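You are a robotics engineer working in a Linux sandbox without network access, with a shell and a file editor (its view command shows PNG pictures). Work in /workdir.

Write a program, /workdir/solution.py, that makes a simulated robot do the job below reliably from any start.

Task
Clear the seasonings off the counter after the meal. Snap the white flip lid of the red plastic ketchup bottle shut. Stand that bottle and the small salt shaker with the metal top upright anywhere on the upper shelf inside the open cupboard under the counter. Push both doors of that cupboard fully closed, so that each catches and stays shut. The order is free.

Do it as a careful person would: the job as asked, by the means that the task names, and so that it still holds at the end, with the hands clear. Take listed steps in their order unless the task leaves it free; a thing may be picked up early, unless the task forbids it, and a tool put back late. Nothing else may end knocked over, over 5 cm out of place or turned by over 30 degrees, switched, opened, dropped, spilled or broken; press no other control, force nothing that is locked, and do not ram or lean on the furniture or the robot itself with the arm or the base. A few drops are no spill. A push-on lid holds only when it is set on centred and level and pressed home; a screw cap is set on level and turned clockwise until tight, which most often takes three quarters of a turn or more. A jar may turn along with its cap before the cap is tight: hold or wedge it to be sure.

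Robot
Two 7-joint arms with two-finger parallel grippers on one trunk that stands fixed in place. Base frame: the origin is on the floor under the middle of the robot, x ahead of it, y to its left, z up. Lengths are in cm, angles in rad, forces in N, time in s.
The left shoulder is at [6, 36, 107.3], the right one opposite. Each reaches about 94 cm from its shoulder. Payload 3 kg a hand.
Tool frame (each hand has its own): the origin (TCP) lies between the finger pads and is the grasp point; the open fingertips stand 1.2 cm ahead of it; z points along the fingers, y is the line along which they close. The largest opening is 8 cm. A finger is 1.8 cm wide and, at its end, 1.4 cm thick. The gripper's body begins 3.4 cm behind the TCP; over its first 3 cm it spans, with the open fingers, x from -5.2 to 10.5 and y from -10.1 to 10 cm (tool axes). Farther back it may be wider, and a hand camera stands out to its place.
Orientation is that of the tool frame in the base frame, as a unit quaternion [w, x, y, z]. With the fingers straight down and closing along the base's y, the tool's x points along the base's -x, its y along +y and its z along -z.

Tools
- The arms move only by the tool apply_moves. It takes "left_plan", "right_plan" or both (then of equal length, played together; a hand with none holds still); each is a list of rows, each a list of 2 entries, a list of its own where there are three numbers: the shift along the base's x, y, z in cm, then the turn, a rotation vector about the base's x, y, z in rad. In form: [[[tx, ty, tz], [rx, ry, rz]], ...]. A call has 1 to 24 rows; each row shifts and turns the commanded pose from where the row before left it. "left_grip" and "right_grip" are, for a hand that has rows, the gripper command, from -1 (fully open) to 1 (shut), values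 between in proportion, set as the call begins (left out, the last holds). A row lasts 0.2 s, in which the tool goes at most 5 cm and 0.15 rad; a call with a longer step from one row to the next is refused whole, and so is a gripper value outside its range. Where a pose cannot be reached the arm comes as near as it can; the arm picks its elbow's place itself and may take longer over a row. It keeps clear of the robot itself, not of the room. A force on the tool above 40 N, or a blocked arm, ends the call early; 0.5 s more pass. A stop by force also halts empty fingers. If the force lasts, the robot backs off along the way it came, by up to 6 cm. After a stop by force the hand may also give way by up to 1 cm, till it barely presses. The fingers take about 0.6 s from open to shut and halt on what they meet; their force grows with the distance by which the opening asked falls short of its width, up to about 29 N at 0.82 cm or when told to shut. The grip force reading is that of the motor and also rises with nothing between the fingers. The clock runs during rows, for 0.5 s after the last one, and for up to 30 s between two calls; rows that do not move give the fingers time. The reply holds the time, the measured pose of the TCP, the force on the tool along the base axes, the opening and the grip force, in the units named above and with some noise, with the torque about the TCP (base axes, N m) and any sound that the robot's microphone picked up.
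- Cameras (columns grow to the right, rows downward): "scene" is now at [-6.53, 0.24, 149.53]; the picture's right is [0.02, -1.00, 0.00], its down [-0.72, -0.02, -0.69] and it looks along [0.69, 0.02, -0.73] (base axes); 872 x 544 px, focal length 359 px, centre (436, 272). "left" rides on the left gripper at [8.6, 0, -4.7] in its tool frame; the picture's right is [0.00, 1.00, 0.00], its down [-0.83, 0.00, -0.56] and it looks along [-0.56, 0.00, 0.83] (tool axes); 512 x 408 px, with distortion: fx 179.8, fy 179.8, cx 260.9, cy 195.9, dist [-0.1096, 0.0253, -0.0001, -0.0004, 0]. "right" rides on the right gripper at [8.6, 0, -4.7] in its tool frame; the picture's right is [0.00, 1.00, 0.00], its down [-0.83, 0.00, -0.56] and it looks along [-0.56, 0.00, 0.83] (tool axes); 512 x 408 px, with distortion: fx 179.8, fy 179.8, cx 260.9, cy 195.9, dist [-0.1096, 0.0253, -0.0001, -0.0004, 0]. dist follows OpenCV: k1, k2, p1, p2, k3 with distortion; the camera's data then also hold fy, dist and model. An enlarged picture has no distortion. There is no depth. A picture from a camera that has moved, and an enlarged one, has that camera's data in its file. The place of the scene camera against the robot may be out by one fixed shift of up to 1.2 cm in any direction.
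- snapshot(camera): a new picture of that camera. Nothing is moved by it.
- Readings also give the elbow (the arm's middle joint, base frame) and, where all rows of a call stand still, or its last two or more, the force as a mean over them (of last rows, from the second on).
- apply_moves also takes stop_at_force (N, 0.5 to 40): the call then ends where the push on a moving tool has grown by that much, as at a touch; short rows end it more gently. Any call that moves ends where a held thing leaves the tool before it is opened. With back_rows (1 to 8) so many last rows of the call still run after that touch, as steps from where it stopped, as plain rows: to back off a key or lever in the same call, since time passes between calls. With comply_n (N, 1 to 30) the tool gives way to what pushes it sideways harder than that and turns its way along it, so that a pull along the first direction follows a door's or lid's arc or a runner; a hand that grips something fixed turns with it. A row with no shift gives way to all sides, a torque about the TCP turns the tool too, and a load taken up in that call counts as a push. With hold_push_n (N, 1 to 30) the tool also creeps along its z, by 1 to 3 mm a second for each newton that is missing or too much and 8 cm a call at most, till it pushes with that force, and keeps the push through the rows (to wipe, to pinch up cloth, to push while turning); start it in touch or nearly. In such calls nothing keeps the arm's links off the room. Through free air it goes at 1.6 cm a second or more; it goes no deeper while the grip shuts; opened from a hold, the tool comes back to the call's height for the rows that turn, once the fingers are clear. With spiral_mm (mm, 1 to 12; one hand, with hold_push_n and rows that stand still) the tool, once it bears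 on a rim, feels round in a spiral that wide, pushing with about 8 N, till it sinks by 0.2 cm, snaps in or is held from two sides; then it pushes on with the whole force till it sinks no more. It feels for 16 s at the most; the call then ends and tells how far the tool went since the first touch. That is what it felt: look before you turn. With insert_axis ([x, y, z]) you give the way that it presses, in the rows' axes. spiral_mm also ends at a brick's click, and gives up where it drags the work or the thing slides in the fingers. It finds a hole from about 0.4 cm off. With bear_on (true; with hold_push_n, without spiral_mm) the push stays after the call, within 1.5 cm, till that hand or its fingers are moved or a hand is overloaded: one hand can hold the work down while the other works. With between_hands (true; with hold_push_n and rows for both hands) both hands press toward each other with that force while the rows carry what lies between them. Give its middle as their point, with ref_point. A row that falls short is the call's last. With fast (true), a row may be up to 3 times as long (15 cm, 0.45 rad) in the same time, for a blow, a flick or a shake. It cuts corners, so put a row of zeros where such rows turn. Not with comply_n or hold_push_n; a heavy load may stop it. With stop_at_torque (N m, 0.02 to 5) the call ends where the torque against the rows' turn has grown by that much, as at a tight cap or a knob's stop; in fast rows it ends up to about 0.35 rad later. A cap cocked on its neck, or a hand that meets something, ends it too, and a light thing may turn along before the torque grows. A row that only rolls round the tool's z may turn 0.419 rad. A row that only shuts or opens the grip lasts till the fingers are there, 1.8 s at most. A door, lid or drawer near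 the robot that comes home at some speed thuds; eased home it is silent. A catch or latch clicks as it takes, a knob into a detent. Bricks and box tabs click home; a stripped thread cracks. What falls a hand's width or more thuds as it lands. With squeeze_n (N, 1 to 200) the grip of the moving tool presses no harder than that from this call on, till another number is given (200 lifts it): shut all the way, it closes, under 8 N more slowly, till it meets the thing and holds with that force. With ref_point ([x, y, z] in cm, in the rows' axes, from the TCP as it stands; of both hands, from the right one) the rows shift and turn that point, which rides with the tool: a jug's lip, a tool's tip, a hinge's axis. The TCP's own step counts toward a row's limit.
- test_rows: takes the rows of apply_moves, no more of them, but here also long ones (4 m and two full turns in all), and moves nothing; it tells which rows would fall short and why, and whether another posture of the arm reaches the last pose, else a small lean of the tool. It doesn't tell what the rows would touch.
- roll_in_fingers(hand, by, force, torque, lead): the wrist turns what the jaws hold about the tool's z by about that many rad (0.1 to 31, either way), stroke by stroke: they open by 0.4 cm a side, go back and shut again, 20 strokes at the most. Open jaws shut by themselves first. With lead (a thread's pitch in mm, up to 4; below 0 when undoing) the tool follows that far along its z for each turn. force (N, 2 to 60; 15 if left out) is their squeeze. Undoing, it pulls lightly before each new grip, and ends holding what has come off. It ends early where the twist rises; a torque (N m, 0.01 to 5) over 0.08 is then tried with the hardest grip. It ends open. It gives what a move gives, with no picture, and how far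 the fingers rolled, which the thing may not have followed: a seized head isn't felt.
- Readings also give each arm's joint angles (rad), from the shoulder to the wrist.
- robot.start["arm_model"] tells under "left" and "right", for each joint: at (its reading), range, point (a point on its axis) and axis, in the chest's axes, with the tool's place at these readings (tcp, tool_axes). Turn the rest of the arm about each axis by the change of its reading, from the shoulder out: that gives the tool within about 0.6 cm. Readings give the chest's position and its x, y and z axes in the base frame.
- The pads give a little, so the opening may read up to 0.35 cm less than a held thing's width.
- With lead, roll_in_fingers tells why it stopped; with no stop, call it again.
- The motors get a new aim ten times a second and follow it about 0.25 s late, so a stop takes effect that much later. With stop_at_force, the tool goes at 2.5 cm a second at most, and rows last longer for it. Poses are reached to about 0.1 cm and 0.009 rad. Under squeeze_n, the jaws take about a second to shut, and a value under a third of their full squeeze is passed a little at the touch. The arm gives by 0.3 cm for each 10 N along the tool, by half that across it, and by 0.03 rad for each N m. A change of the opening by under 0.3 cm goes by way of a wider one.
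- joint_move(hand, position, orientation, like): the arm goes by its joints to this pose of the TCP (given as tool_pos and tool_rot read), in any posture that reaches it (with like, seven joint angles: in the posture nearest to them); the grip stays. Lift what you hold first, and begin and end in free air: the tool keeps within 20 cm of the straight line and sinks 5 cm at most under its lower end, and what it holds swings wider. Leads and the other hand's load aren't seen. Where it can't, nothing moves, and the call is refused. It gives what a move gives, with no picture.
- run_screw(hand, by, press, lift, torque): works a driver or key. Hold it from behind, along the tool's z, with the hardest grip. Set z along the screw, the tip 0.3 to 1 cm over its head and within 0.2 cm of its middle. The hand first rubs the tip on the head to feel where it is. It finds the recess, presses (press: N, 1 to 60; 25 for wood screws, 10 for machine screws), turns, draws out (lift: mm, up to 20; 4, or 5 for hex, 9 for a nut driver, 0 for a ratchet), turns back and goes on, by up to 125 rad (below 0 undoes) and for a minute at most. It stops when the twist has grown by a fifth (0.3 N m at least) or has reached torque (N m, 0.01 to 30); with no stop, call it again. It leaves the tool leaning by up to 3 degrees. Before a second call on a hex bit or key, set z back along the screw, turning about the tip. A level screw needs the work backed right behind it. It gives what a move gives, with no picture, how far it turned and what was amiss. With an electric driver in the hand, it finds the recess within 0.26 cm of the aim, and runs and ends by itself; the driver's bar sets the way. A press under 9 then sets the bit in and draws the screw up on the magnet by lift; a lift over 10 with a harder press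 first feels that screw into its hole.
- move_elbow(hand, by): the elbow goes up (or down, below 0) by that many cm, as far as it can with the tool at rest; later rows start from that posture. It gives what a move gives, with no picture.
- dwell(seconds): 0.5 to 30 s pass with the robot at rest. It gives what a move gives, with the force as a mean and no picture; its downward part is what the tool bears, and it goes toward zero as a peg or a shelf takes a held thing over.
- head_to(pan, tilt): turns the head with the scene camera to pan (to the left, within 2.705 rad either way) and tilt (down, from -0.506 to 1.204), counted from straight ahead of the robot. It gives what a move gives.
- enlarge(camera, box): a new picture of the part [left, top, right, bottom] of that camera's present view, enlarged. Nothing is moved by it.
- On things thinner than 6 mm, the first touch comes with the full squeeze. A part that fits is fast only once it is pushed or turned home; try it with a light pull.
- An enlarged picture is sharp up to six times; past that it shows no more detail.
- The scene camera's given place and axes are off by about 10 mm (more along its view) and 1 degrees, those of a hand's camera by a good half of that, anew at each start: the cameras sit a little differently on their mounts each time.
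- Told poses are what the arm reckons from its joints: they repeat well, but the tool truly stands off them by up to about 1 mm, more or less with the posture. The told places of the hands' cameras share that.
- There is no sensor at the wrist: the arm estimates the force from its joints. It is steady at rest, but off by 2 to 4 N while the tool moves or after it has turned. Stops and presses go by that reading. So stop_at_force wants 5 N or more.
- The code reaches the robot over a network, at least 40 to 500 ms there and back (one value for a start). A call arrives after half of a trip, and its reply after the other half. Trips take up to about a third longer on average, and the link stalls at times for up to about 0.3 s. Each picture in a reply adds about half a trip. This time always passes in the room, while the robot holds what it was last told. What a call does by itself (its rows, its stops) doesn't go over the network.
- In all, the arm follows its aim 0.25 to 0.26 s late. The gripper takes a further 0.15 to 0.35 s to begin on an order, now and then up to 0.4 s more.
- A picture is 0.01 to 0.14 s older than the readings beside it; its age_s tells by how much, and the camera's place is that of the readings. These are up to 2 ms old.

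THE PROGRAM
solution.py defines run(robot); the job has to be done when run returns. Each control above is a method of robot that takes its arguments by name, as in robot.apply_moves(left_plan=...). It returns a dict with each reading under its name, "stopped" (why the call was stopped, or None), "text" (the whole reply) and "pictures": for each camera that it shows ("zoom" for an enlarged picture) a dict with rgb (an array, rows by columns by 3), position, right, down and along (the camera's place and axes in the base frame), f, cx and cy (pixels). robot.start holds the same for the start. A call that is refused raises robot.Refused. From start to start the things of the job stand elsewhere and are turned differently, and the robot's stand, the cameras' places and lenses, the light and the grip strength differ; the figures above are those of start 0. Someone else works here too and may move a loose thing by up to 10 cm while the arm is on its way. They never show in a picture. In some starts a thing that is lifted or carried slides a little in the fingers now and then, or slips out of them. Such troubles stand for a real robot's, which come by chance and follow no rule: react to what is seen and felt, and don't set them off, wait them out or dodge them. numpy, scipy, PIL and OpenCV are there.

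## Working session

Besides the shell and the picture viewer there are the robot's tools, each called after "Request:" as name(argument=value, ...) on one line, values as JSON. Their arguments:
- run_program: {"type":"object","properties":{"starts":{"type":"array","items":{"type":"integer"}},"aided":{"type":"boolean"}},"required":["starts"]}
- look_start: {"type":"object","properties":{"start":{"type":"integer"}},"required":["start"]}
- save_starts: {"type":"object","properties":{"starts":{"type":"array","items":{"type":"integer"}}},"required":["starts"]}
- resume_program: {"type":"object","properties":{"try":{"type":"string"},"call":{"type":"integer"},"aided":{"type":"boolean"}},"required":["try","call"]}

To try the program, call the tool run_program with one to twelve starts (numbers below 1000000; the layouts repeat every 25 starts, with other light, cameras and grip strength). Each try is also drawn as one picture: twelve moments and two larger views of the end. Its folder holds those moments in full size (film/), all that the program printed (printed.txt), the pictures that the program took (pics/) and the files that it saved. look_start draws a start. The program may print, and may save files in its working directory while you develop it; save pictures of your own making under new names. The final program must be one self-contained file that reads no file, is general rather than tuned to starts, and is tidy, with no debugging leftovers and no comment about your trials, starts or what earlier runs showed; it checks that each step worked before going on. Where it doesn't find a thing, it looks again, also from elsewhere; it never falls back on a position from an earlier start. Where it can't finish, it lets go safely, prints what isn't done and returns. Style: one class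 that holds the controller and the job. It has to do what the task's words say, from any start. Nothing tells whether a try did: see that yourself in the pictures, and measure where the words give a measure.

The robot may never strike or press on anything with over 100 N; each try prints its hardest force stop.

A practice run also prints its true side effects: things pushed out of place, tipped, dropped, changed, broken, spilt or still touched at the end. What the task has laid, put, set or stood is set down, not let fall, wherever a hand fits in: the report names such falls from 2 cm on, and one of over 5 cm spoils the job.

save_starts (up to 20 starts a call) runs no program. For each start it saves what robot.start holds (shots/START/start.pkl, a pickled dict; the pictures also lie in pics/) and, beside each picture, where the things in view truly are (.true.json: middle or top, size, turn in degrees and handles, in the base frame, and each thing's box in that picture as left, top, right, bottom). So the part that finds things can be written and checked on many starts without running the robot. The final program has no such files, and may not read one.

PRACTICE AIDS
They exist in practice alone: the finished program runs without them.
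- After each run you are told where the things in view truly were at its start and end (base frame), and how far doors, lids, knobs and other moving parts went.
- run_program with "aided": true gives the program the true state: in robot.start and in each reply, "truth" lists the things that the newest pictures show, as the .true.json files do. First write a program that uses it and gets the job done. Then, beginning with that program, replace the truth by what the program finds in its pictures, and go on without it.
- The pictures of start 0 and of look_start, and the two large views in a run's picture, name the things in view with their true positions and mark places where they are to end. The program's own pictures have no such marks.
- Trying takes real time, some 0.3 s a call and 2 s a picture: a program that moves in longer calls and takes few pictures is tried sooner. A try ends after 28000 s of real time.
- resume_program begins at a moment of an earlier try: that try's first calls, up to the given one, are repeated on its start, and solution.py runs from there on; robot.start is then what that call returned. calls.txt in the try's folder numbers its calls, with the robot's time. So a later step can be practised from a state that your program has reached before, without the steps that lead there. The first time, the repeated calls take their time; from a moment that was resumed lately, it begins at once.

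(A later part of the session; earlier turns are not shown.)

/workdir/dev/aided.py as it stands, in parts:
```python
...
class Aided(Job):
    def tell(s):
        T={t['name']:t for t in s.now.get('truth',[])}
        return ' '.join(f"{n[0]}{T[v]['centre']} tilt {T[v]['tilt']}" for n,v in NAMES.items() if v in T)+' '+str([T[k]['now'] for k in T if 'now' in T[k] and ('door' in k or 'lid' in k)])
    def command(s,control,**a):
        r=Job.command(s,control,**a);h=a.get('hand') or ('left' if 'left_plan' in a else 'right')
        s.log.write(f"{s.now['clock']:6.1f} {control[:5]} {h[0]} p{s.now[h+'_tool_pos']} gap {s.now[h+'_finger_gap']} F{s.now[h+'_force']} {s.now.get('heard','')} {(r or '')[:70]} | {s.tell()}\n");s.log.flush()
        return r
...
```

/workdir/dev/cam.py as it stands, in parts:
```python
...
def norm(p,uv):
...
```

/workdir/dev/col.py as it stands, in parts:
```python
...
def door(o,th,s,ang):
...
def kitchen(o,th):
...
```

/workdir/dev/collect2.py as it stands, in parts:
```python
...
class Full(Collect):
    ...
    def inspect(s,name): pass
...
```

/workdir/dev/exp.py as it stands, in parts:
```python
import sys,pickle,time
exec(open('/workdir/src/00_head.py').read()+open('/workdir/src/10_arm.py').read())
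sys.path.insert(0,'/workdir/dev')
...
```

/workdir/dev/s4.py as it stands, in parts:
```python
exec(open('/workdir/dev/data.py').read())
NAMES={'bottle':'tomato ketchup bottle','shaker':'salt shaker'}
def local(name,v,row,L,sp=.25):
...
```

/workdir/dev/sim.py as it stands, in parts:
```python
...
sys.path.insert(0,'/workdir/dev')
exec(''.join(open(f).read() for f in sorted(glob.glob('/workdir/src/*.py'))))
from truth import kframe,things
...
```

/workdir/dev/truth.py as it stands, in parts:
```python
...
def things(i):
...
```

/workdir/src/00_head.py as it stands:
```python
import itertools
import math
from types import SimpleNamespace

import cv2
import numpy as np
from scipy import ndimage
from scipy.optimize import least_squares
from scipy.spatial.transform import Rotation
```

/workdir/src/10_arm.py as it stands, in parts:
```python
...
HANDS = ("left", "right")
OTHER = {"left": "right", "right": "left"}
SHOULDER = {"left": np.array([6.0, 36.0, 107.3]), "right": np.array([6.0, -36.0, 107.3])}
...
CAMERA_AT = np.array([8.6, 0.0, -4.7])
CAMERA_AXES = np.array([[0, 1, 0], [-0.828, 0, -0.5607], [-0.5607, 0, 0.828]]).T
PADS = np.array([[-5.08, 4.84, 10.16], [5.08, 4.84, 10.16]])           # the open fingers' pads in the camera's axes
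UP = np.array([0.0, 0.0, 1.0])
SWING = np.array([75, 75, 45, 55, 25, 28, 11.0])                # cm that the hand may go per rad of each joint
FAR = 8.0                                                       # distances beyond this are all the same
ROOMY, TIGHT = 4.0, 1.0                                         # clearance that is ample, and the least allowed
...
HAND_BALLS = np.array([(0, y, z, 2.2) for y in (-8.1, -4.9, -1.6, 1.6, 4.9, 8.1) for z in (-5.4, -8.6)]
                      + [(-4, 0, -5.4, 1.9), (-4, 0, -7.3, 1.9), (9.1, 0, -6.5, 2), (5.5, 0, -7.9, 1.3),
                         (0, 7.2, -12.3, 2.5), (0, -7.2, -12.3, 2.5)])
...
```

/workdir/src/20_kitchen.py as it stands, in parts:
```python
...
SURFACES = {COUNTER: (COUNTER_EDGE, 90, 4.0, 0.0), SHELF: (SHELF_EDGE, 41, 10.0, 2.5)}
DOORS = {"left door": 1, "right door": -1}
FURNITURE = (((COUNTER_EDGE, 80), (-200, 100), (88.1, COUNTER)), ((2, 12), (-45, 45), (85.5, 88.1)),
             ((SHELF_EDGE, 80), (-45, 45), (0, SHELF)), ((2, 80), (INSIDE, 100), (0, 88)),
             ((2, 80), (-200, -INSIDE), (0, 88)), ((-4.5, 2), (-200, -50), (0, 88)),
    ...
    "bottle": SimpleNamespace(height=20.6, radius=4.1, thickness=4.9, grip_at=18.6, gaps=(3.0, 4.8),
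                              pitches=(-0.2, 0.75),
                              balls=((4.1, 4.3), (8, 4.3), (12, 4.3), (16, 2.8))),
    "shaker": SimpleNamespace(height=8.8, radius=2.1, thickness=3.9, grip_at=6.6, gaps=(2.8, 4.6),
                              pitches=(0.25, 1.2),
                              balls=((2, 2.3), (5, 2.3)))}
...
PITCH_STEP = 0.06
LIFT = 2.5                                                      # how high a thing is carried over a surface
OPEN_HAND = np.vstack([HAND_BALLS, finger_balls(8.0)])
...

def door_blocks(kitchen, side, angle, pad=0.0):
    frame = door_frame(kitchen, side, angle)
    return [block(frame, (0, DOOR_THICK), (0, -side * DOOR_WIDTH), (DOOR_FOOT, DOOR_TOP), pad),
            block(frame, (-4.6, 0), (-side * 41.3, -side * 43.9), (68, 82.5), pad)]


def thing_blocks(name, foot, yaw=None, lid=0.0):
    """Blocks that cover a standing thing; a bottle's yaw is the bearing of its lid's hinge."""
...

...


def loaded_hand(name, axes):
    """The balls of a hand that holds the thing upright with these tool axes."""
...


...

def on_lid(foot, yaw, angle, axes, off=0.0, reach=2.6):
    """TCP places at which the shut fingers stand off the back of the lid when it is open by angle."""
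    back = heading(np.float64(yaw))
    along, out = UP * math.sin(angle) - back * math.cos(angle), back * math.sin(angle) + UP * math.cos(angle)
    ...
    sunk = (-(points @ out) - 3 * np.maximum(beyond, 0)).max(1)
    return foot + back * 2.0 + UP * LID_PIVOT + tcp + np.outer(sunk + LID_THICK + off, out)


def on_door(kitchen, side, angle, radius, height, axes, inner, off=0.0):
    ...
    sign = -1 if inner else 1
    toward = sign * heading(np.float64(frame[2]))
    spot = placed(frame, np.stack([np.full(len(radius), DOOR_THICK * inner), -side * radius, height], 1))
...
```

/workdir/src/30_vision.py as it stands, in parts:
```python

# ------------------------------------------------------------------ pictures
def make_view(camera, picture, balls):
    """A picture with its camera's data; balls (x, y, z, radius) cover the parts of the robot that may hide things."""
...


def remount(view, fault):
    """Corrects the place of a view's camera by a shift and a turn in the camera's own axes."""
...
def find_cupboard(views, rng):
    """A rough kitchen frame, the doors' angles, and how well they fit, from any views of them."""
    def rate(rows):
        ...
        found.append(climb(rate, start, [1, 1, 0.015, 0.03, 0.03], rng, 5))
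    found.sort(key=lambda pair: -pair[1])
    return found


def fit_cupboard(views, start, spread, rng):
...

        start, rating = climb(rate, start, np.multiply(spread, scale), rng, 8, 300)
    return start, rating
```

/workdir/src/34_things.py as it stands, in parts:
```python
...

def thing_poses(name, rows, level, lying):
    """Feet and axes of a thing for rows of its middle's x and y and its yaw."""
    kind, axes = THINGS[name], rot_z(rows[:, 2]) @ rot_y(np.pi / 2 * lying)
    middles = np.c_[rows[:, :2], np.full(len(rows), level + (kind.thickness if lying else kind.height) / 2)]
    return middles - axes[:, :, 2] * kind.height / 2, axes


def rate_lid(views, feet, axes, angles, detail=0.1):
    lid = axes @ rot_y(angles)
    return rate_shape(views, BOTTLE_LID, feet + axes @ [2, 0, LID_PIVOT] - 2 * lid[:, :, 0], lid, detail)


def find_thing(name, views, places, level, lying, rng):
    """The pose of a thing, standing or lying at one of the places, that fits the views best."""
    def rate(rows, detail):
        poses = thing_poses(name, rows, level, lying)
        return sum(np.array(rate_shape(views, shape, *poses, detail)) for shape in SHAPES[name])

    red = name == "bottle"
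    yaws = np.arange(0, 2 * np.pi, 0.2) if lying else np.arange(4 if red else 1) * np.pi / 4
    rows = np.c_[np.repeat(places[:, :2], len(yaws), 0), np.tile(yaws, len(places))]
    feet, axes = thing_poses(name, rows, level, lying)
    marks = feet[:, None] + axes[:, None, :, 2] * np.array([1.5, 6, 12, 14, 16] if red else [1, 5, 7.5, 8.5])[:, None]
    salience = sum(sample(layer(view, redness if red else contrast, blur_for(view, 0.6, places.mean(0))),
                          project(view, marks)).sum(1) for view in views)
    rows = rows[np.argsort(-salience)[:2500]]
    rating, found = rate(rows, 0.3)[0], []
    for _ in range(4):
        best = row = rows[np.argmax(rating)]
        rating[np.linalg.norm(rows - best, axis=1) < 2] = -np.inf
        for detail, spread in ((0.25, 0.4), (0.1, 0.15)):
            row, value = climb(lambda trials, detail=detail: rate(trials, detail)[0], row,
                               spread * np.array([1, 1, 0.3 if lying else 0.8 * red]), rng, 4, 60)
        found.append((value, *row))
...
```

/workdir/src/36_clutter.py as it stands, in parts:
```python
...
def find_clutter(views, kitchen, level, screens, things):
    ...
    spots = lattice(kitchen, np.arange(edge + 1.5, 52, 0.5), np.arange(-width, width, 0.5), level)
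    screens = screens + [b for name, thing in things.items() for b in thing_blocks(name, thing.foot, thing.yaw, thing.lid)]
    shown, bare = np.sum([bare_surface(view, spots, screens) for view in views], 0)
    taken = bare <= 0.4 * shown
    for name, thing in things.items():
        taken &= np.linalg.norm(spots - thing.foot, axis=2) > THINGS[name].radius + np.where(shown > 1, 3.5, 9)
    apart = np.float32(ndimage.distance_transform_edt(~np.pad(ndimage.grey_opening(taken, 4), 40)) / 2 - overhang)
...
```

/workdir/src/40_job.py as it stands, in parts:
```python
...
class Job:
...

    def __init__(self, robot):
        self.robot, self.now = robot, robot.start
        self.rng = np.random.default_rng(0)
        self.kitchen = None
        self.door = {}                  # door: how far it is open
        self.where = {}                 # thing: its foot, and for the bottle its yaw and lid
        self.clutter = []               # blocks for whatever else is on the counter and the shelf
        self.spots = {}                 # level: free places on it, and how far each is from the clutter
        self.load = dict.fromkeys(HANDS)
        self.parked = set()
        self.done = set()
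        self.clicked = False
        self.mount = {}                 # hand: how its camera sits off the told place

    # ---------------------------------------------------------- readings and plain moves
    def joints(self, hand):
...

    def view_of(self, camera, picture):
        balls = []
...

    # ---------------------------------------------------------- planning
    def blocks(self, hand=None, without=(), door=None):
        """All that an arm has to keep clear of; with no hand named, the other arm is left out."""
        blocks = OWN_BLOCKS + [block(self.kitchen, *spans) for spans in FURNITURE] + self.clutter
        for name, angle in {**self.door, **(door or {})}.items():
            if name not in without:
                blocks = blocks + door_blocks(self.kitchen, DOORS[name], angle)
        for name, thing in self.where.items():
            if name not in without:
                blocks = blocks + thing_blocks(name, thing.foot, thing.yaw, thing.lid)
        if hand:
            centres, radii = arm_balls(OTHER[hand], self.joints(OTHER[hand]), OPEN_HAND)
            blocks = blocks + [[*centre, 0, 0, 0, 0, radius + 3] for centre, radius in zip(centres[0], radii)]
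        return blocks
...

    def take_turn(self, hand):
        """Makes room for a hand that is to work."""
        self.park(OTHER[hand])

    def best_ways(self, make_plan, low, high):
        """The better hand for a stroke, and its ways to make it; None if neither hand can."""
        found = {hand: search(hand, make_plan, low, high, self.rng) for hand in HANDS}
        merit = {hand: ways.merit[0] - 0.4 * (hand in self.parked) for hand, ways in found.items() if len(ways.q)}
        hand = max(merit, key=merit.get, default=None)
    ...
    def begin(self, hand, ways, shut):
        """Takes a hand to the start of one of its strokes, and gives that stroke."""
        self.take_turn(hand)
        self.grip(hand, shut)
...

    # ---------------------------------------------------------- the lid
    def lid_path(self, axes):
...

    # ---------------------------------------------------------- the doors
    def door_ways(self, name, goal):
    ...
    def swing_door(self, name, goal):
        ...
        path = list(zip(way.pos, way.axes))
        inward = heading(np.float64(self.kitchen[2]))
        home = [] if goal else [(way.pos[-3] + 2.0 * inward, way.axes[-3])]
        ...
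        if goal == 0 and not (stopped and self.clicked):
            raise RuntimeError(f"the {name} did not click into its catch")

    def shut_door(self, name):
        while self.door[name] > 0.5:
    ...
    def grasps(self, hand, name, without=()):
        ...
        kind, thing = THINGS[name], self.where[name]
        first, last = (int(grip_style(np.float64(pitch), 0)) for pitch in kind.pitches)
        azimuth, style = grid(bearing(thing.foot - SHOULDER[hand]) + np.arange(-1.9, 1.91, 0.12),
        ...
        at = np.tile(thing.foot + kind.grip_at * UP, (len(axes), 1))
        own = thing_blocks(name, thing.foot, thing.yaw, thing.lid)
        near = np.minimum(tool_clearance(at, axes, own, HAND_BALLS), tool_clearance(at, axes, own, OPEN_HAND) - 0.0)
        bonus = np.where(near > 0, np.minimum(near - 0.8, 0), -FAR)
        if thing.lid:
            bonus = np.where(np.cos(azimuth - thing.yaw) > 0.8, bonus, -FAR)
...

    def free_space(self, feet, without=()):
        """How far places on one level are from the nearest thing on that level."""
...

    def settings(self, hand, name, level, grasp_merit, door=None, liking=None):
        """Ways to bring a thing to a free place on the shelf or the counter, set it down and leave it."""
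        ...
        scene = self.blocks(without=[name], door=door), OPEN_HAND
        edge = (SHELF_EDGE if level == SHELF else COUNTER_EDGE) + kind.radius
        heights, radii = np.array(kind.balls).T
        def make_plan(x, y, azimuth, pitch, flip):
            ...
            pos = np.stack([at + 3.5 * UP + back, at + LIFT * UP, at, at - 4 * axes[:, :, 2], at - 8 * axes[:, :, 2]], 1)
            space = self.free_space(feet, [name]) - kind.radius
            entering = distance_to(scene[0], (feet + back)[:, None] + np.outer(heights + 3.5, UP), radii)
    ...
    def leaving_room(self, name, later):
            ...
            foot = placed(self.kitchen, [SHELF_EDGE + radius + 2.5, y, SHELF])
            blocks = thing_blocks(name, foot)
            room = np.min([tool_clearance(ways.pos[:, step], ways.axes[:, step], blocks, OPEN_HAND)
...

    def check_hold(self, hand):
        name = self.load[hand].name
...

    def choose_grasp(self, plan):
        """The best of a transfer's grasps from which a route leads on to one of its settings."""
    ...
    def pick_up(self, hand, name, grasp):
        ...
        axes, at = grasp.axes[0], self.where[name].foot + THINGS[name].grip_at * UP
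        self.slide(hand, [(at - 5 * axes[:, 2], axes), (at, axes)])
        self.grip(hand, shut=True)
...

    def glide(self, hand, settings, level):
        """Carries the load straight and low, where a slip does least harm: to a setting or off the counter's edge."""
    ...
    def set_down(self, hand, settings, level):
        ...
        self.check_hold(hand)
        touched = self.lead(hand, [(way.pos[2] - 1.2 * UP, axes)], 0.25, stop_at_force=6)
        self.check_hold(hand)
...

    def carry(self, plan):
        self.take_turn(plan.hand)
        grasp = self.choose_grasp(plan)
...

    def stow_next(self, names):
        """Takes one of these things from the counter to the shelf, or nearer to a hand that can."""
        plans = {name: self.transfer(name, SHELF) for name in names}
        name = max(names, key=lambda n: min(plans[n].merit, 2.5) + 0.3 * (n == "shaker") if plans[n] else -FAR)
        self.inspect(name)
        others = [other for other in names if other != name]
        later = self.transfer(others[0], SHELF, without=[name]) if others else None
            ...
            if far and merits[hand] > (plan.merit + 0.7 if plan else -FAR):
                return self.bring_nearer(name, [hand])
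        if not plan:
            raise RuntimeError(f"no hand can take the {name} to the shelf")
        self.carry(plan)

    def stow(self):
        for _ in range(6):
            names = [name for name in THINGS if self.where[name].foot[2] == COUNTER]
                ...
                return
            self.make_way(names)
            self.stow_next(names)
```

```bash
cd /workdir && cp -r src /workdir/dev/src_old && python - <<'E'
def edit(p,*pairs):
    s=open(p).read()
    for a,b in pairs:
        assert s.count(a)>=1,(p,a)
        s=s.replace(a,b)
    open(p,'w').write(s)
def between(p,a,b):
    s=open(p).read();i=s.index(a);return s[i:s.index(b,i)] if b else s[i:]
K='src/20_kitchen.py'
edit(K,(between(K,'def thing_blocks','def loaded_hand'),'''def thing_poses(name, rows, level, lying):
    """Feet and axes of a thing for rows of its middle's x and y and its yaw."""
    kind, axes = THINGS[name], rot_z(rows[:, 2]) @ rot_y(np.pi / 2 * lying)
    middles = np.c_[rows[:, :2], np.full(len(rows), level + (kind.thickness if lying else kind.height) / 2)]
    return middles - axes[:, :, 2] * kind.height / 2, axes


def make_thing(name, row, level, lying=False, lid_open=False):
    """A thing on a level. The yaw in its row is the bearing of the lid's hinge, or of its top if it lies."""
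    (foot,), (axes,) = thing_poses(name, np.array([row], float), level, lying)
    return SimpleNamespace(name=name, row=np.array(row), yaw=row[2], foot=foot, axes=axes, level=level, lying=lying,
                           lid_open=lid_open, vouched=False)


def thing_blocks(thing):
    kind, level = THINGS[thing.name], thing.level

    def post(radius, low, high):
        span = (-0.7 * radius, 0.7 * radius)
        return [block((*thing.row[:2], turned), span, span, (level + low, level + high - 0.2 * radius), 0.2 * radius)
                for turned in (0, np.pi / 4)]

    if thing.lying:
        return [block(thing.row, (-kind.height / 2, kind.height / 2), (-kind.radius, kind.radius),
                      (level, level + kind.thickness))]
    if thing.name == "shaker":
        return post(2.1, 0, 6.5) + post(1.7, 6.5, 8.8)
    lid = block(thing.row, (2.2, 3.0), (-1.4, 1.4), (level + 20, level + 23.3), 0.6)
    body = block(thing.row, (-1, 1), (-2.6, 2.6), (level, level + 14), 1.5)
    return post(CAP_RADIUS, 15, 20.6) + [body] + [lid] * thing.lid_open


'''),
('''DOORS = {"left door"''','''# The room over each surface in which a thing not yet found may be, and the room that the doors may take up.
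ROOM_OVER = {COUNTER: ((-6, 80), (-200, 100), (COUNTER, COUNTER + 26)), SHELF: ((0, 80), (-45, 45), (SHELF, COUNTER))}
DOOR_ROOM = ((-50, 80), (-52, 52), (0, 90))
DOORS = {"left door"'''),
('def door_blocks(kitchen, side, angle, pad=0.0):','def door_blocks(kitchen, side, angle):'),
('(DOOR_FOOT, DOOR_TOP), pad)','(DOOR_FOOT, DOOR_TOP))'),('(68, 82.5), pad)','(68, 82.5))'),
('''pitches=(-0.2, 0.75),''','''pitches=(-0.2, 0.75), least_fit=0.12,'''),('''pitches=(0.25, 1.2),''','''pitches=(0.25, 1.2), least_fit=0.06,'''),
('''def on_lid(foot, yaw, angle, axes, off=0.0, reach=2.6):''','''def on_lid(bottle, angle, axes, off=0.0, reach=2.6):'''),
('back = heading(np.float64(yaw))','back = heading(bottle.yaw)'),('return foot + back * 2.0','return bottle.foot + back * 2.0'),
('heading(np.float64(frame[2]))','heading(frame[2])'))
V='src/30_vision.py'
edit(V,(between(V,'def make_view','def remount'),'''def make_view(camera, picture, balls, fault):
    """A picture with its camera's data; balls (x, y, z, radius) cover the parts of the robot that may hide things."""
    u, _, vt = np.linalg.svd(np.array([picture["right"], picture["down"], picture["along"]], float).T)
    rgb = np.ascontiguousarray(picture["rgb"][..., :3])
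    view = SimpleNamespace(camera=camera, picture=picture, balls=balls, rgb=rgb, size=np.array(rgb.shape[1::-1]),
                           told=(np.array(picture["position"], float), u @ vt), f=picture["f"], made={},
                           centre=np.array([picture["cx"], picture["cy"]]), bend=list(picture.get("dist", (0, 0)))[:2])
    remount(view, fault)
    rows, columns = np.mgrid[2:rgb.shape[0] + 2:4, 2:rgb.shape[1] + 2:4]
    ways = rays(view, np.stack([columns, rows], -1))
    toward = balls[:, :3] - view.pos
    outside = (toward ** 2).sum(1) - balls[:, 3] ** 2
    hidden = (ways @ toward[outside > 4].T > np.sqrt(outside[outside > 4])).any(2)
    if camera in HANDS:
        hidden |= ways @ view.axes[:, 1] > 0.8 * (ways @ view.axes[:, 2])
    view.clear = cv2.resize(1 - hidden.astype(np.float32), None, fx=4, fy=4)[:rgb.shape[0], :rgb.shape[1]]
    return view


'''),
('''"""A rough kitchen frame, the doors' angles, and how well they fit, from any views of them."""''','''"""A rough kitchen frame and the doors' angles from any views of them; None if nothing fits clearly."""'''),
('''    found.sort(key=lambda pair: -pair[1])
    return found
''','''    best, rating = max(found, key=lambda pair: pair[1])
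    rival = max([other for row, other in found if np.linalg.norm(row[:2] - best[:2]) > 8], default=0)
    return best if rating > max(85, 1.15 * rival) else None
'''),
('''        start, rating = climb(rate, start, np.multiply(spread, scale), rng, 8, 300)
    return start, rating''','''        start, _ = climb(rate, start, np.multiply(spread, scale), rng, 8, 300)
    return start


def find_door(views, kitchen, side):
    """How far a door stands open."""
    def rate(angles, measure, depths):
        return rate_door(views, np.tile(kitchen, (len(angles), 1)), side, angles, measure, depths)

    angles = np.radians(np.arange(0, 112.0))
    angles = np.maximum(angles[np.argmax(rate(angles, near_edges, [1.0]))] + np.radians(np.arange(-4, 4, 0.2)), 0)
    return angles[np.argmax(rate(angles, lambda *edges: on_edges(*edges, 1.0), [0, DOOR_THICK]))]'''))
T='src/34_things.py'
edit(T,(between(T,'def thing_poses',None),'''def rate_thing(name, views, rows, level, lying, detail):
    poses = thing_poses(name, rows, level, lying)
    return sum(np.array(rate_shape(views, shape, *poses, detail)) for shape in SHAPES[name])


def fit_thing(thing, views, rng, pull=0.0):
    """The thing in the pose near its own that fits the views best, with the evidence for it; pull holds it back."""
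    def rate(rows, detail):
        return rate_thing(thing.name, views, rows, thing.level, thing.lying, detail)

    row, turning = thing.row, 0.3 if thing.lying else 0.8 * (thing.name == "bottle")
    for detail, spread in ((0.1, 0.25),) if pull else ((0.25, 0.4), (0.1, 0.15)):
        row, _ = climb(lambda rows, detail=detail: rate(rows, detail)[0] - pull * (rows - thing.row) ** 2 @ [1, 1, 10],
                       row, spread * np.array([1, 1, turning]), rng, 4, 60)
    fitted = make_thing(thing.name, row, thing.level, thing.lying)
    (fitted.evidence,), (count,) = rate(row[None], 0.1)
    fitted.fit = fitted.evidence / max(count, 30)
    return fitted


def find_thing(name, views, places, lying, rng):
    """The thing, standing or lying at one of the places, in the pose that fits the views best."""
    red, level = name == "bottle", places[0, 2]
    yaws = np.arange(0, 2 * np.pi, 0.2) if lying else np.arange(4 if red else 1) * np.pi / 4
    rows = np.c_[np.repeat(places[:, :2], len(yaws), 0), np.tile(yaws, len(places))]
    feet, axes = thing_poses(name, rows, level, lying)
    marks = feet[:, None] + axes[:, None, :, 2] * np.array([1.5, 6, 12, 14, 16] if red else [1, 5, 7.5, 8.5])[:, None]
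    salience = sum(sample(layer(view, redness if red else contrast, blur_for(view, 0.6, places.mean(0))),
                          project(view, marks)).sum(1) for view in views)
    rows = rows[np.argsort(-salience)[:2500]]
    rating, found = rate_thing(name, views, rows, level, lying, 0.3)[0], []
    for _ in range(4):
        row = rows[np.argmax(rating)]
        rating[np.linalg.norm(rows - row, axis=1) < 2] = -np.inf
        found.append(fit_thing(make_thing(name, row, level, lying), views, rng))
    return max(found, key=lambda thing: thing.evidence)


def find_lid(bottle, views):
    """The standing bottle with its yaw toward the lid's hinge, and with whether the lid stands open."""
    yaws, angles = grid(bottle.yaw + np.array([0, np.pi]), np.radians([0, 30, 50, 70, 85, 100]))
    lid = rot_z(yaws) @ rot_y(angles)
    middles = bottle.foot + rot_z(yaws) @ [2, 0, LID_PIVOT] - 2 * lid[:, :, 0]
    best = np.argmax(rate_shape(views, BOTTLE_LID, middles, lid, 0.15)[0])
    return make_thing("bottle", [*bottle.row[:2], yaws[best]], bottle.level, lid_open=bool(angles[best]))
'''))
C='src/36_clutter.py'
edit(C,('''screens + [b for name, thing in things.items() for b in thing_blocks(name, thing.foot, thing.yaw, thing.lid)]''','''screens + [b for thing in things for b in thing_blocks(thing)]'''),
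('''    for name, thing in things.items():
        taken &= np.linalg.norm(spots - thing.foot, axis=2) > THINGS[name].radius +''','''    for thing in things:
        taken &= np.linalg.norm(spots - thing.foot, axis=2) > THINGS[thing.name].radius +'''))

# ---- split the job
J='src/40_job.py'
edit(J,(between(J,'    def __init__','    # ---------------------------------------------------------- readings'),'''    def __init__(self, robot):
        self.robot, self.now = robot, robot.start
        self.rng = np.random.default_rng(0)
        self.mount = {}                 # hand: how its camera sits off the told place
        self.kitchen = None             # the kitchen's frame
        self.door = {}                  # door: how far it is open
        self.clutter = {}               # level: a block for whatever else is on it
        self.where = {}                 # name: a thing whose pose is known
        self.lost = {}                  # name: a thing that has to be looked for, as it was last known
        self.load = dict.fromkeys(HANDS)
        self.parked = set()
        self.clicked = self.snapped = False
        self.surveyed = self.doors_seen = False

'''),
(between(J,'    def view_of','    # ---------------------------------------------------------- planning'),''),
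(between(J,'    def blocks','        if hand:'),'''    def blocks(self, hand=None, without=(), door=None):
        """All that an arm has to keep clear of; with no hand named, the other arm is left out."""
        blocks = OWN_BLOCKS + [block(self.kitchen, *spans) for spans in FURNITURE] + list(self.clutter.values())
        for name, angle in {**self.door, **(door or {})}.items():
            if name not in without:
                blocks += door_blocks(self.kitchen, DOORS[name], angle)
        for name, thing in self.where.items():
            if name not in without:
                blocks += thing_blocks(thing)
        blocks += [block(self.kitchen, *ROOM_OVER[thing.level]) for name, thing in self.lost.items() if name not in without]
'''),
('blocks = blocks + [[*centre','blocks += [[*centre'),
(between(J,'    def take_turn','    def best_ways'),''),
('self.take_turn(hand)','self.park(OTHER[hand])'),('self.take_turn(plan.hand)','self.park(OTHER[plan.hand])'),
('def best_ways(self, make_plan, low, high):','def best_ways(self, make_plan, low, high, hands=HANDS):'),
('self.rng) for hand in HANDS}\n        merit','self.rng) for hand in hands}\n        merit'),
(between(J,'    # ---------------------------------------------------------- the lid','    # ---------------------------------------------------------- the doors'),'''@@    # ---------------------------------------------------------- the lid
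    def lid_path(self, axes):
        """The TCP's way down behind the lid, round with it and onto the cap."""
        bottle = self.where["bottle"]
        behind = on_lid(bottle, LID_OPEN, axes, off=1.0)
        arc = [on_lid(bottle, angle, axes) for angle in np.linspace(LID_OPEN, 0.35, 7)]
        return np.stack([behind + 4 * UP, behind, *arc, on_lid(bottle, 0, axes, reach=2.3)], 1)

    def lid_ways(self):
        bottle = self.where["bottle"]
        scene = self.blocks(without=["bottle"]), SHUT_HAND
        shut, opened = (thing_blocks(make_thing("bottle", bottle.row, bottle.level, lid_open=state))
                        for state in (False, True))

        def make_plan(azimuth, pitch, flip):
            axes = tool_axes(azimuth, pitch, np.pi * (flip > 0.5))
            pos = self.lid_path(axes)[:, [0, 1, 4, 9]]
            near = np.min([tool_clearance(pos[:, step], axes, own, HAND_BALLS)
                           for step, own in ((1, opened), (2, shut), (3, shut))], 0)
            hooked = np.maximum(axes[:, :, 2] @ heading(bottle.yaw), 0)
            bonus = np.where(near > 0.5, np.minimum(near - 1.5, 0) - 2 * hooked - np.abs(pitch - 0.9) / 2, -FAR)
            return SimpleNamespace(pos=pos, axes=axes[:, None], scenes=[scene] * 4, key=0, bonus=bonus)

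        return self.best_ways(make_plan, [-np.pi, 0.4, 0], [np.pi, 1.4, 1])

    def shut_lid(self):
        """Folds the lid down with the shut fingers and presses it till it clicks."""
        hand, ways = self.lid_ways()
        if not hand or ways.merit[0] < 0.5:
            self.bring_nearer("bottle", HANDS)
            return
        axes = self.begin(hand, ways, shut=True).axes[0]
        self.confirm(hand, "bottle")
        path = [(pos, axes) for pos in self.lid_path(axes[None])[0]]
        with self.handling("bottle"):
            self.slide(hand, path[:2])
            self.slide(hand, path[2:-1], 0.4)
            self.clicked = False
            self.lead(hand, [(path[-1][0] + 0.6 * UP, axes), (path[-1][0] - 1.0 * UP, axes)], 0.2, stop_at_force=15)
            self.snapped = self.clicked
            self.slide(hand, [(self.pose(hand)[0] + 5 * UP, axes)])
            if not self.snapped:
                raise RuntimeError("the lid did not click")
        self.where["bottle"].lid_open = False
        self.confirm(hand, "bottle")

'''),
('heading(np.float64(self.kitchen[2]))','heading(self.kitchen[2])'),
('''        self.clicked = False
        stopped = self.lead(hand, path[1:-2]''','''        self.clicked = self.doors_seen = False
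        stopped = self.lead(hand, path[1:-2]'''),
('''did not click into its catch")
''','''did not click into its catch")
        self.doors_seen = True
'''),
('own = thing_blocks(name, thing.foot, thing.yaw, thing.lid)','own = thing_blocks(thing)'),
('near = np.minimum(tool_clearance(at, axes, own, HAND_BALLS), tool_clearance(at, axes, own, OPEN_HAND) - 0.0)','near = tool_clearance(at, axes, own, OPEN_HAND)'),
('if thing.lid:','if thing.lid_open:'),
(between(J,'    def free_space','    def settings'),'''    def free_space(self, feet, name):
        """How far places on a surface are from the cupboard's sides and from all on it but this thing."""
        blocks = [*self.clutter.values(), *(block(self.kitchen, *spans) for spans in FURNITURE[3:5])]
        blocks += [b for other, thing in self.where.items() if other != name for b in thing_blocks(thing)]
        return distance_to(blocks, (feet[:, None] + 2.5 * UP).astype(np.float32), [0.0])

'''),
('self.free_space(feet, [name])','self.free_space(feet, name)'),
('edge = (SHELF_EDGE if level == SHELF else COUNTER_EDGE) + kind.radius','edge = SURFACES[level][0] + kind.radius'),
('blocks = thing_blocks(name, foot)','blocks = thing_blocks(make_thing(name, [*foot[:2], self.kitchen[2]], SHELF))'),
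(between(J,'    def check_hold','    def choose_grasp'),'''    def take_hold(self, hand, name):
        self.grip(hand, shut=True)
        if not THINGS[name].gaps[0] < self.gap(hand) < THINGS[name].gaps[1]:
            raise RuntimeError(f"the fingers did not take the {name} (opening {self.gap(hand):.1f} cm)")

    def check_hold(self, hand):
        if self.gap(hand) < HOLDING:
            raise RuntimeError(f"the {self.load[hand].name} slipped out of the fingers")

    def lower(self, hand, depth):
        """Lowers what a hand holds, and tells whether it came to rest on something."""
        pos, axes = self.pose(hand)
        return self.lead(hand, [(pos - depth * UP, axes)], 0.25, stop_at_force=6)

'''),
(between(J,'        self.slide(hand, [(at - 5','    def glide'),'''        with self.handling(name):
            self.slide(hand, [(at - 5 * axes[:, 2], axes), (at, axes)])
            self.take_hold(hand, name)
        self.load[hand] = SimpleNamespace(name=name, style=int(grasp.style), up=axes[2], thing=self.where.pop(name),
                                          balls=loaded_hand(name, axes), azimuth=bearing(axes[:, 2]))
        self.slide(hand, [(at + LIFT * UP, axes)], 1.0)
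        self.check_hold(hand)

'''),
(between(J,'        touched = self.lead(hand, [(way.pos[2]','    def carry'),'''        touched = self.lower(hand, LIFT + 1.2)
        self.check_hold(hand)
        here = self.pose(hand)[0]
        if not touched:
            self.slide(hand, [(way.pos[1], axes)])
            raise RuntimeError(f"the {load.name} did not meet anything to stand on")
        self.grip(hand, shut=False)
        self.load[hand], yaw = None, load.thing.yaw + bearing(axes[:, 2]) - load.azimuth
        self.where[load.name] = make_thing(load.name, [*here[:2], yaw], level, lid_open=load.thing.lid_open)
        with self.handling(load.name):
            self.slide(hand, [(here - 8 * axes[:, 2], axes)])
        self.confirm(hand, load.name)

'''),
('        self.inspect(name)\n',''),
('def stow_next(self, names):','def stow(self, names):'),
('''        plans = {name: self.transfer(name, SHELF) for name in names}''','''        self.make_way(names)
        plans = {name: self.transfer(name, SHELF) for name in names}'''),
('''                return self.bring_nearer(name, [hand])
''','''                self.bring_nearer(name, [hand])
                return
'''),
(between(J,'\n    def stow(self):',None),''),
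('grip_style(np.float64(pitch), 0)','grip_style(pitch, 0)'))
a,b=open(J).read().split('@@')
open(J,'w').write(a);open('src/44_work.py','w').write(b)
edit(K,('LIFT = 2.5  ','HOLDING = 1.5                                                   # shut fingers that stay wider hold something\nLIFT = 2.5  '))
edit('src/00_head.py',('import itertools\nimport math\n','import itertools\nimport math\nfrom collections import Counter\nfrom contextlib import contextmanager\n'))
E
cat > src/42_look.py <<'E'
    # ---------------------------------------------------------- looking
    def view_of(self, camera, picture):
        balls = []
        for hand in HANDS:
            centres, radii = arm_balls(hand, self.joints(hand), np.vstack([HAND_BALLS, finger_outline(self.gap(hand))]))
            balls.append(np.c_[centres[0], radii + (camera != hand)])
        return make_view(camera, picture, np.vstack(balls), self.mount.get(camera, np.zeros(6)))

    def take(self, camera):
        return self.view_of(camera, self.robot.snapshot(camera=camera)["pictures"][camera])

    def zoom(self, view, points):
        """An enlarged picture of the part of the present view that holds the points."""
        pixels = project(view, points)
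        low, high = pixels.min(0), pixels.max(0)
        half = np.clip(((high - low) / view.size).max(), 1 / 6, 0.8) * view.size / 2
        middle = np.clip((low + high) / 2, half, view.size - half)
        reply = self.robot.enlarge(camera=view.camera, box=[int(v) for v in (*(middle - half), *(middle + half))])
        return self.view_of(view.camera, reply["pictures"]["zoom"])

    def screens(self):
        """The parts of the kitchen that may hide the shelf."""
        return ([block(self.kitchen, *FURNITURE[n]) for n in (0, 1, 3, 4)]
                + [door_blocks(self.kitchen, DOORS[name], angle)[0] for name, angle in self.door.items()])

    def look_at(self, sights, elevations, distance, earlier=(), hands=HANDS):
        """A picture of the sights (points), from another side than the earlier views if that can be done."""
        target, scene = sights.mean(0), (self.blocks(), OPEN_HAND)
        screens = self.screens() + [b for thing in self.where.values() for b in thing_blocks(thing)]

        def make_plan(azimuth, elevation, away, roll, nod):
            sight = tool_axes(self.kitchen[2] + azimuth, elevation, roll)
            eyes, camera = target - away[:, None] * sight[:, :, 2], sight @ turn(-nod, 1, 2)
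            x, y, z = np.moveaxis((sights - eyes[:, None]) @ camera, 2, 0)
            shown = in_sight(eyes[:, None], sights, screens) & (np.abs(x) < 1.3 * z) & (-z < y) & (y < 0.4 * z)
            bonus = 8 * shown.mean(1) - 3 * np.abs(away / distance - 1)
            if earlier:
                alike = sight[:, :, 2] @ unit(target - np.array([view.pos for view in earlier])).T
                bonus += 5 * np.minimum(np.arccos(np.minimum(alike.max(1), 1)) - 0.8, 0)
            for view in earlier if len(hands) == 1 else ():
                bonus -= np.maximum(camera[:, :, 0] @ view.axes[:, 0] - 0.3, 0) * (view.camera in hands)
            axes = camera @ CAMERA_AXES.T
            return SimpleNamespace(pos=(eyes - axes @ CAMERA_AT)[:, None], axes=axes[:, None], scenes=[scene], key=0,
                                   bonus=np.maximum(bonus - 8, 0.5 - FAR))

        hand, ways = self.best_ways(make_plan, [-2, elevations[0], 0.7 * distance, -np.pi, 0.05],
                                    [2, elevations[1], 1.7 * distance, np.pi, 0.35], hands)
        if not hand:
            raise RuntimeError("no hand can bring its camera into place")
        self.begin(hand, ways, shut=False)
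        return self.take(hand)

    def look_round(self):
        """Finds the cupboard roughly, turning the head and the wrists if the first pictures do not show it."""
        views = [self.view_of(camera, picture) for camera, picture in self.robot.start["pictures"].items()]
        for pan in (0.7, -0.7, 0.0, None):
            found = find_cupboard(views, self.rng)
            if found is not None:
                self.kitchen, self.door = found[:3], dict(zip(DOORS, found[3:]))
                return
            if pan is not None:
                with suppress(self.robot.Refused):
                    self.command("head_to", pan=pan, tilt=0.8)
                for hand in HANDS:
                    self.lead(hand, [(self.pose(hand)[0], tool_axes(pan, 1.35, 0))])
                views += [self.take(camera) for camera in ("scene", *HANDS)]
        raise RuntimeError("the cupboard is not in sight")

    def survey(self):
        """Measures the cameras' mounts and the cupboard, and finds the things and what else is in the way."""
        if self.kitchen is None:
            self.look_round()
        self.where, self.lost = {}, {}
        self.clutter = {COUNTER: block(self.kitchen, *ROOM_OVER[COUNTER]), SHELF: block(self.kitchen, *DOOR_ROOM)}
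        sights, views = lattice(self.kitchen, [2, 26], [-30, 0, 30], COUNTER + 2).reshape(-1, 3), []
        for hand in sorted(HANDS, key=lambda hand: -np.linalg.norm(SHOULDER[hand] - sights.mean(0))):
            for _ in range(3):
                views.append(self.look_at(sights, (0.6, 1.45), 50, views, [hand]))
        self.mount = calibrate(views, self.kitchen)
        views = [make_view(view.camera, view.picture, view.balls, self.mount[view.camera]) for view in views]
        found = fit_cupboard(views, [*self.kitchen, *self.door.values()], [1.5, 1.5, 0.02, 0.05, 0.05], self.rng)
        self.kitchen, self.door = found[:3], dict(zip(DOORS, found[3:]))
        self.clutter = {level: block(self.kitchen, *ROOM_OVER[level]) for level in SURFACES}
        for name in THINGS:
            self.seek(make_thing(name, [*sights.mean(0)[:2], 0], COUNTER), views)
        self.clutter[COUNTER] = find_clutter(views, self.kitchen, COUNTER, [], self.where.values())
        sights, views = lattice(self.kitchen, [7, 17], np.arange(-35, 16, 10), SHELF + 1).reshape(-1, 3), []
        for _ in range(3):
            views.append(self.look_at(sights, (0.5, 0.95), 42, views))
        self.clutter[SHELF] = find_clutter(views, self.kitchen, SHELF, self.screens(), [])
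        self.surveyed = self.doors_seen = True

    def seek(self, last, views=()):
        """Looks for a thing on its level, each time from a new side, till a fresh picture bears its pose out."""
        name, level, kind, views = last.name, last.level, THINGS[last.name], list(views)
        edge, width = SURFACES[level][:2]
        places = lattice(self.kitchen, np.arange(edge, 50, 0.7), np.arange(-width, width, 0.7), level).reshape(-1, 3)
        if self.surveyed:
            places = places[self.free_space(places, name) > 0]
        found = None
        for looks in range(8):
            if len(views) > 1:
                found = max((find_thing(name, views, places, lying, self.rng) for lying in (False, True)),
                            key=lambda thing: thing.evidence)
            likely = found if found and found.fit > kind.least_fit / 2 else last
            sights = likely.foot + np.outer([0.15, 0.5, 1], likely.axes[:, 2] * kind.height)
            views.append(self.look_at(sights, (0.8, 1.3) if likely.lying and level == COUNTER else (0.45, 1.0),
                                      28 + kind.height / 2, views[len(views) - 2 * looks:]))
            margin = 4.5 if likely is found else 16
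            views.append(self.zoom(views[-1], (sights[:, None] + margin * CORNERS).reshape(-1, 3)))
            if likely is found and fit_thing(found, views[-1:], self.rng, pull=8).fit > 1.5 * kind.least_fit:
                found = fit_thing(found, views, self.rng)
                if name == "bottle" and not found.lying:
                    found = find_lid(found, views)
                    self.snapped &= not found.lid_open
                found.vouched = np.linalg.norm(found.foot - last.foot) < 0.6
                self.where[name] = found
                return
        raise RuntimeError(f"the {name} is not in sight")

    def find_again(self, name):
        for hand in HANDS:
            self.retreat(hand)
        self.seek(self.lost[name])
        del self.lost[name]

    @contextmanager
    def handling(self, name):
        """If something goes wrong in here, the thing is no longer known to be where it was."""
        try:
            yield
        except RuntimeError:
            self.lost[name] = self.where.pop(name)
            raise

    def confirm(self, hand, name):
        """Checks from where the hand is that a thing is as it should be."""
        thing, views = self.where[name], [self.take(hand)]
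        here = rival = fit_thing(thing, views, self.rng, pull=8)
        if name == "bottle":
            near = np.arange(-10, 10, 0.7)
            rival = find_thing(name, views, lattice(thing.row, near, near, thing.level).reshape(-1, 3), thing.lying, self.rng)
        moved = np.linalg.norm(rival.foot - thing.foot) > 1.5 and here.evidence < 0.7 * rival.evidence
        with self.handling(name):
            if moved or here.fit < THINGS[name].least_fit and not thing.vouched:
                raise RuntimeError(f"the {name} is not seen where it should be")

    def check_doors(self):
        """Looks how far the doors stand open."""
        sights = np.vstack([placed(door_frame(self.kitchen, DOORS[name], angle),
                                   [[-1.5, -DOORS[name] * (DOOR_WIDTH + 1), z] for z in (55, 80)])
                            for name, angle in self.door.items()])
        views = []
        for _ in range(2):
            views.append(self.look_at(sights, (0.2, 0.9), 50, views))
        for name, side in DOORS.items():
            angle = find_door(views, self.kitchen, side)
            self.door[name] = angle * (angle > AJAR)
        self.doors_seen = True

E
cat > src/48_run.py <<'E'

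    # ---------------------------------------------------------- putting things right
    def retreat(self, hand):
        """Takes an empty hand back from a lost thing, and straight out of the room in which that may be."""
        (pos, axes), start = self.pose(hand), self.joints(hand)
        if clearance(hand, start, self.blocks(hand), OPEN_HAND)[0] > 0:
            return
        self.grip(hand, shut=False)
        back = pos + 6 * unit(0.3 * UP - axes[:, 2])
        way, length = unit(self.rng.normal(size=(3000, 3)) + UP - axes[:, 2]), self.rng.uniform(1, 45, 3000)
        steps = back + (way * length[:, None])[:, None] * np.linspace(0, 1, 9)[:, None]
        known = self.blocks(hand, without=self.lost), OPEN_HAND
        plan = SimpleNamespace(pos=steps, axes=axes, key=0, bonus=way @ (UP - axes[:, 2]) - length / 15,
                               scenes=[([], OPEN_HAND)] + [known] * 7 + [(self.blocks(hand), OPEN_HAND)])
        ways = strokes(hand, plan, 0.5, start=start)
        self.slide(hand, [(back, axes)] + [(end, axes) for end in ways.pos[:1, -1]], 2.0)

    def note_slips(self):
        """A thing that has left the fingers is to be looked for on the surface under them, if there is one."""
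        for hand, load in self.load.items():
            if load and self.gap(hand) < HOLDING:
                self.load[hand], pos = None, self.pose(hand)[0]
                level = COUNTER if pos[2] > COUNTER else SHELF
                if within(self.kitchen, pos)[0] > SURFACES[level][0] - 4:
                    self.lost[load.name] = make_thing(load.name, [*pos[:2], 0], level)

    def put_down(self, hand):
        """Sets what a hand still holds on the shelf, or else on the counter."""
        load = self.load[hand]
        for level in self.rng.permutation([SHELF, COUNTER]):
            settings = self.settings(hand, load.name, level, {load.style: ROOMY})
            if len(settings.q):
                self.set_down(hand, settings, level)
                return
        raise RuntimeError(f"no place for the {load.name}")

    def raising_ways(self, thing):
        """Ways to take a lying thing by its top, swing it round, tip it up on its foot and leave it."""
        kind, blocks = THINGS[thing.name], self.blocks(without=[thing.name])
        part = np.array([0, 0, 0, 0.25, 0.5, 0.75, 1, 1, 1, 1, 1, 1, 1, 1])
        tilt = np.pi / 2 * np.array([1, 1, 1, 1, 1, 1, 1, 0.8, 0.6, 0.4, 0.2, 0, 0, 0])
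        lift, back = np.r_[0, 0, np.full(10, 1.2), 0, 0], np.r_[8, np.zeros(12), 8]
        heights, radii = np.array(kind.balls).T

        def make_plan(pitch, flip, turned, x, y):
            frames = rot_z(thing.yaw + np.outer(turned, part)) @ rot_y(tilt)
            feet = thing.foot + np.c_[x, y, 0 * x][:, None] * part[:, None]
            feet[..., 2] = thing.level + lift + kind.thickness / 2 * np.sin(tilt)
            axes = frames @ tool_axes(0, pitch, np.pi * (flip > 0.5))[:, None]
            pos = feet + frames[..., 2] * kind.grip_at - back[:, None] * axes[..., 2]
            swept = np.min([self.free_space(feet[:, step] + frames[:, step, :, 2] * height, thing.name) - radius
                            for step in range(3, 8) for height, radius in zip(heights, radii)], 0)
            space = np.minimum(self.free_space(feet[:, -1], thing.name),
                               within(self.kitchen, feet[:, -1])[:, 0] - SURFACES[thing.level][0]) - kind.radius
            bonus = np.minimum(swept - 1, 0) + np.minimum(space - 3, 0) - np.abs(turned) / 3 - np.hypot(x, y) / 10
            scenes = [(blocks, OPEN_HAND if step in (0, 12, 13) else HAND_BALLS) for step in range(len(part))]
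            return SimpleNamespace(pos=pos, axes=axes, scenes=scenes, key=11, bonus=np.where(space > 0.8, bonus, -FAR))

        return self.best_ways(make_plan, [kind.pitches[0], 0, -np.pi, -12, -12], [0.8, 1, np.pi, 12, 12])

    def stand_up(self, name):
        thing = self.where[name]
        hand, ways = self.raising_ways(thing)
        if not hand:
            raise RuntimeError(f"no hand can stand the {name} up")
        way = self.begin(hand, ways, shut=False)
        path = list(zip(way.pos, way.axes))
        self.confirm(hand, name)
        self.lost[name] = self.where.pop(name)
        self.slide(hand, path[1:2], 1.0)
        self.take_hold(hand, name)
        try:
            self.slide(hand, path[2:-2], 1.0)
        finally:
            self.lost[name] = make_thing(name, [*self.pose(hand)[0][:2], 0], thing.level)
            if self.gap(hand) > HOLDING:
                self.lower(hand, 3)
            self.grip(hand, shut=False)

    # ---------------------------------------------------------- the order of the work
    def open_steps(self):
        """What remains to be done, the most urgent first: each step's name, tries, method and arguments."""
        if not self.surveyed:
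            return [("look over the kitchen", 3, self.survey)]
        steps = [(f"put the {load.name} down", 6, self.put_down, hand) for hand, load in self.load.items() if load]
        if steps:
            return steps
        steps += [(f"find the {name} again", 8, self.find_again, name) for name in self.lost]
        steps += [(f"stand the {name} up", 5, self.stand_up, name) for name, thing in self.where.items() if thing.lying]
        if not self.doors_seen:
            steps.append(("check the doors", 6, self.check_doors))
        standing = {name: thing for name, thing in self.where.items() if not thing.lying}
        if "bottle" in standing and not self.snapped:
            steps.append(("snap the lid shut", 5, self.shut_lid))
        out = [name for name in THINGS if name in standing and standing[name].level == COUNTER]
        steps += [(f"put the {' and the '.join(names)} on the shelf", 6, self.stow, names)
                  for names in ([out, out[:1], out[1:]] if len(out) > 1 else [out]) if names]
        return steps + [(f"shut the {name}", 3, self.shut_door, name)
                        for name in sorted(DOORS, key=self.door.get, reverse=True) if self.door[name]]

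    def attempt(self, what, method, *arguments):
        try:
            method(*arguments)
        except (RuntimeError, ValueError, self.robot.Refused) as trouble:
            print(f"Trouble while trying to {what}: {trouble}")
            self.note_slips()

    def run(self):
        tried = Counter()
        while steps := [step for step in self.open_steps() if tried[step[0]] < step[1]]:
            what, _, *call = steps[0]
            tried[what] += 1
            self.attempt(what, *call)
        if self.kitchen is not None:
            for hand in HANDS:
                self.attempt(f"clear the {hand} hand", self.park, hand)
        undone = [step[0] for step in self.open_steps()]
        undone += [f"find the {name}" for name in THINGS if name not in {**self.where, **self.lost}]
        print("Not done: " + "; ".join(undone) if undone else "The job is done.")


def run(robot):
    Job(robot).run()
E
sed -i 's/from contextlib import contextmanager/from contextlib import contextmanager, suppress/' src/00_head.py
python - <<'E'
p='/workdir/src/20_kitchen.py';s=open(p).read()
s=s.replace('DOORS = {"left door": 1, "right door": -1}\n','DOORS = {"left door": 1, "right door": -1}\nAJAR = 0.035                                                    # a door that looks less open is shut\n')
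open(p,'w').write(s)
p='/workdir/src/10_arm.py';s=open(p).read()
s=s.replace('UP = np.array([0.0, 0.0, 1.0])\n','UP = np.array([0.0, 0.0, 1.0])\nCORNERS = np.array(list(itertools.product((-1, 1), repeat=3))) / 1.3\n')
open(p,'w').write(s)
E
cat > dev/logged.py <<'E'
"""unaided job with a log (the log alone reads the truth when the run is aided)"""
import glob,pickle,time,sys
exec(''.join(open(f).read() for f in sorted(glob.glob('/workdir/src/*.py'))))
np.set_printoptions(precision=2,suppress=True,linewidth=200)
NAMES={'bottle':'tomato ketchup bottle','shaker':'salt shaker'}
LOG=open('log.txt','w')
def log(*a): print(*a,file=LOG,flush=True)
_fit=fit_thing
def fit_thing(thing,views,rng,pull=0.0):
    f=_fit(thing,views,rng,pull)
    if pull: log(f'   CHECK {thing.name} ly{int(thing.lying)} z{thing.level:.0f} fit {f.fit:.2f} ev {f.evidence:.0f} d {f.row-thing.row}')
    return f
_find=find_thing
def find_thing(name,views,places,lying,rng):
    f=_find(name,views,places,lying,rng);log(f'   FIND {name} ly{int(lying)} n{len(views)} fit {f.fit:.2f} ev {f.evidence:.0f} at {f.row}');return f
class Logged(Job):
    out=[];what=''
    def tell(s):
        T={t['name']:t for t in s.now.get('truth') or []}
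        return ' '.join(f"{n[0]}{T[v]['centre']} tilt {T[v]['tilt']}" for n,v in NAMES.items() if v in T)+' '+str([T[k]['now'] for k in T if 'now' in T[k] and ('door' in k or 'lid' in k)]) if T else ''
    def command(s,control,**a):
        r=Job.command(s,control,**a);h=a.get('hand') or ('left' if 'left_plan' in a else 'right')
        log(f"{s.now['clock']:6.1f} {control[:5]} {h[0]} p{s.now[h+'_tool_pos']} gap {s.now[h+'_finger_gap']} F{s.now[h+'_force']} {s.now.get('heard','')} {(r or '')[:70]} | {s.tell()}")
        return r
    def view_of(s,camera,picture):
        v=Job.view_of(s,camera,picture);s.out.append((s.what,sys._getframe(2).f_code.co_name,camera,dict(picture),v.balls,{k:v for k,v in s.now.items() if k not in ('pictures','text')}));log('   PIC',len(s.out)-1,camera,s.out[-1][1]);return v
    def seek(s,last,views=()):
        Job.seek(s,last,views);t=s.where[last.name];log('   FOUND',t.name,t.row[:2],'yaw %.0f'%np.degrees(wrap(t.yaw-np.pi/2*(not t.lying))),t.level,'lying',t.lying,'lid',t.lid_open,'vouched',t.vouched)
    def check_doors(s):
        Job.check_doors(s);log('   DOORS',np.degrees(list(s.door.values())))
    def attempt(s,what,method,*a):
        s.what=what;log('==',what,'%.0f'%time.process_time())
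        def logged(*a):
            try: method(*a)
            except Exception as e:
                log('TROUBLE',repr(e))
                if not isinstance(e,RuntimeError):
                    import traceback;log(traceback.format_exc())
                raise
        Job.attempt(s,what,logged,*a)
        if what.startswith('look') and s.kitchen is not None: log('   KITCHEN',s.kitchen,np.degrees(list(s.door.values())),s.mount)
    def run(s):
        try: Job.run(s)
        finally: pickle.dump(dict(views=s.out,mount=s.mount,kitchen=s.kitchen),open('views.pkl','wb'));log('CPU %.0f'%time.process_time())
def run(robot): Logged(robot).run()
E
echo "exec(open('/workdir/dev/logged.py').read())" > solution.py; cat src/*.py > /tmp/all.py; python -m pyflakes /tmp/all.py 2>&1 | head; python -c "exec(open('/tmp/all.py').read())"; python --version
```

```text
python3.13: No module named pyflakes
Python 3.13.15
```

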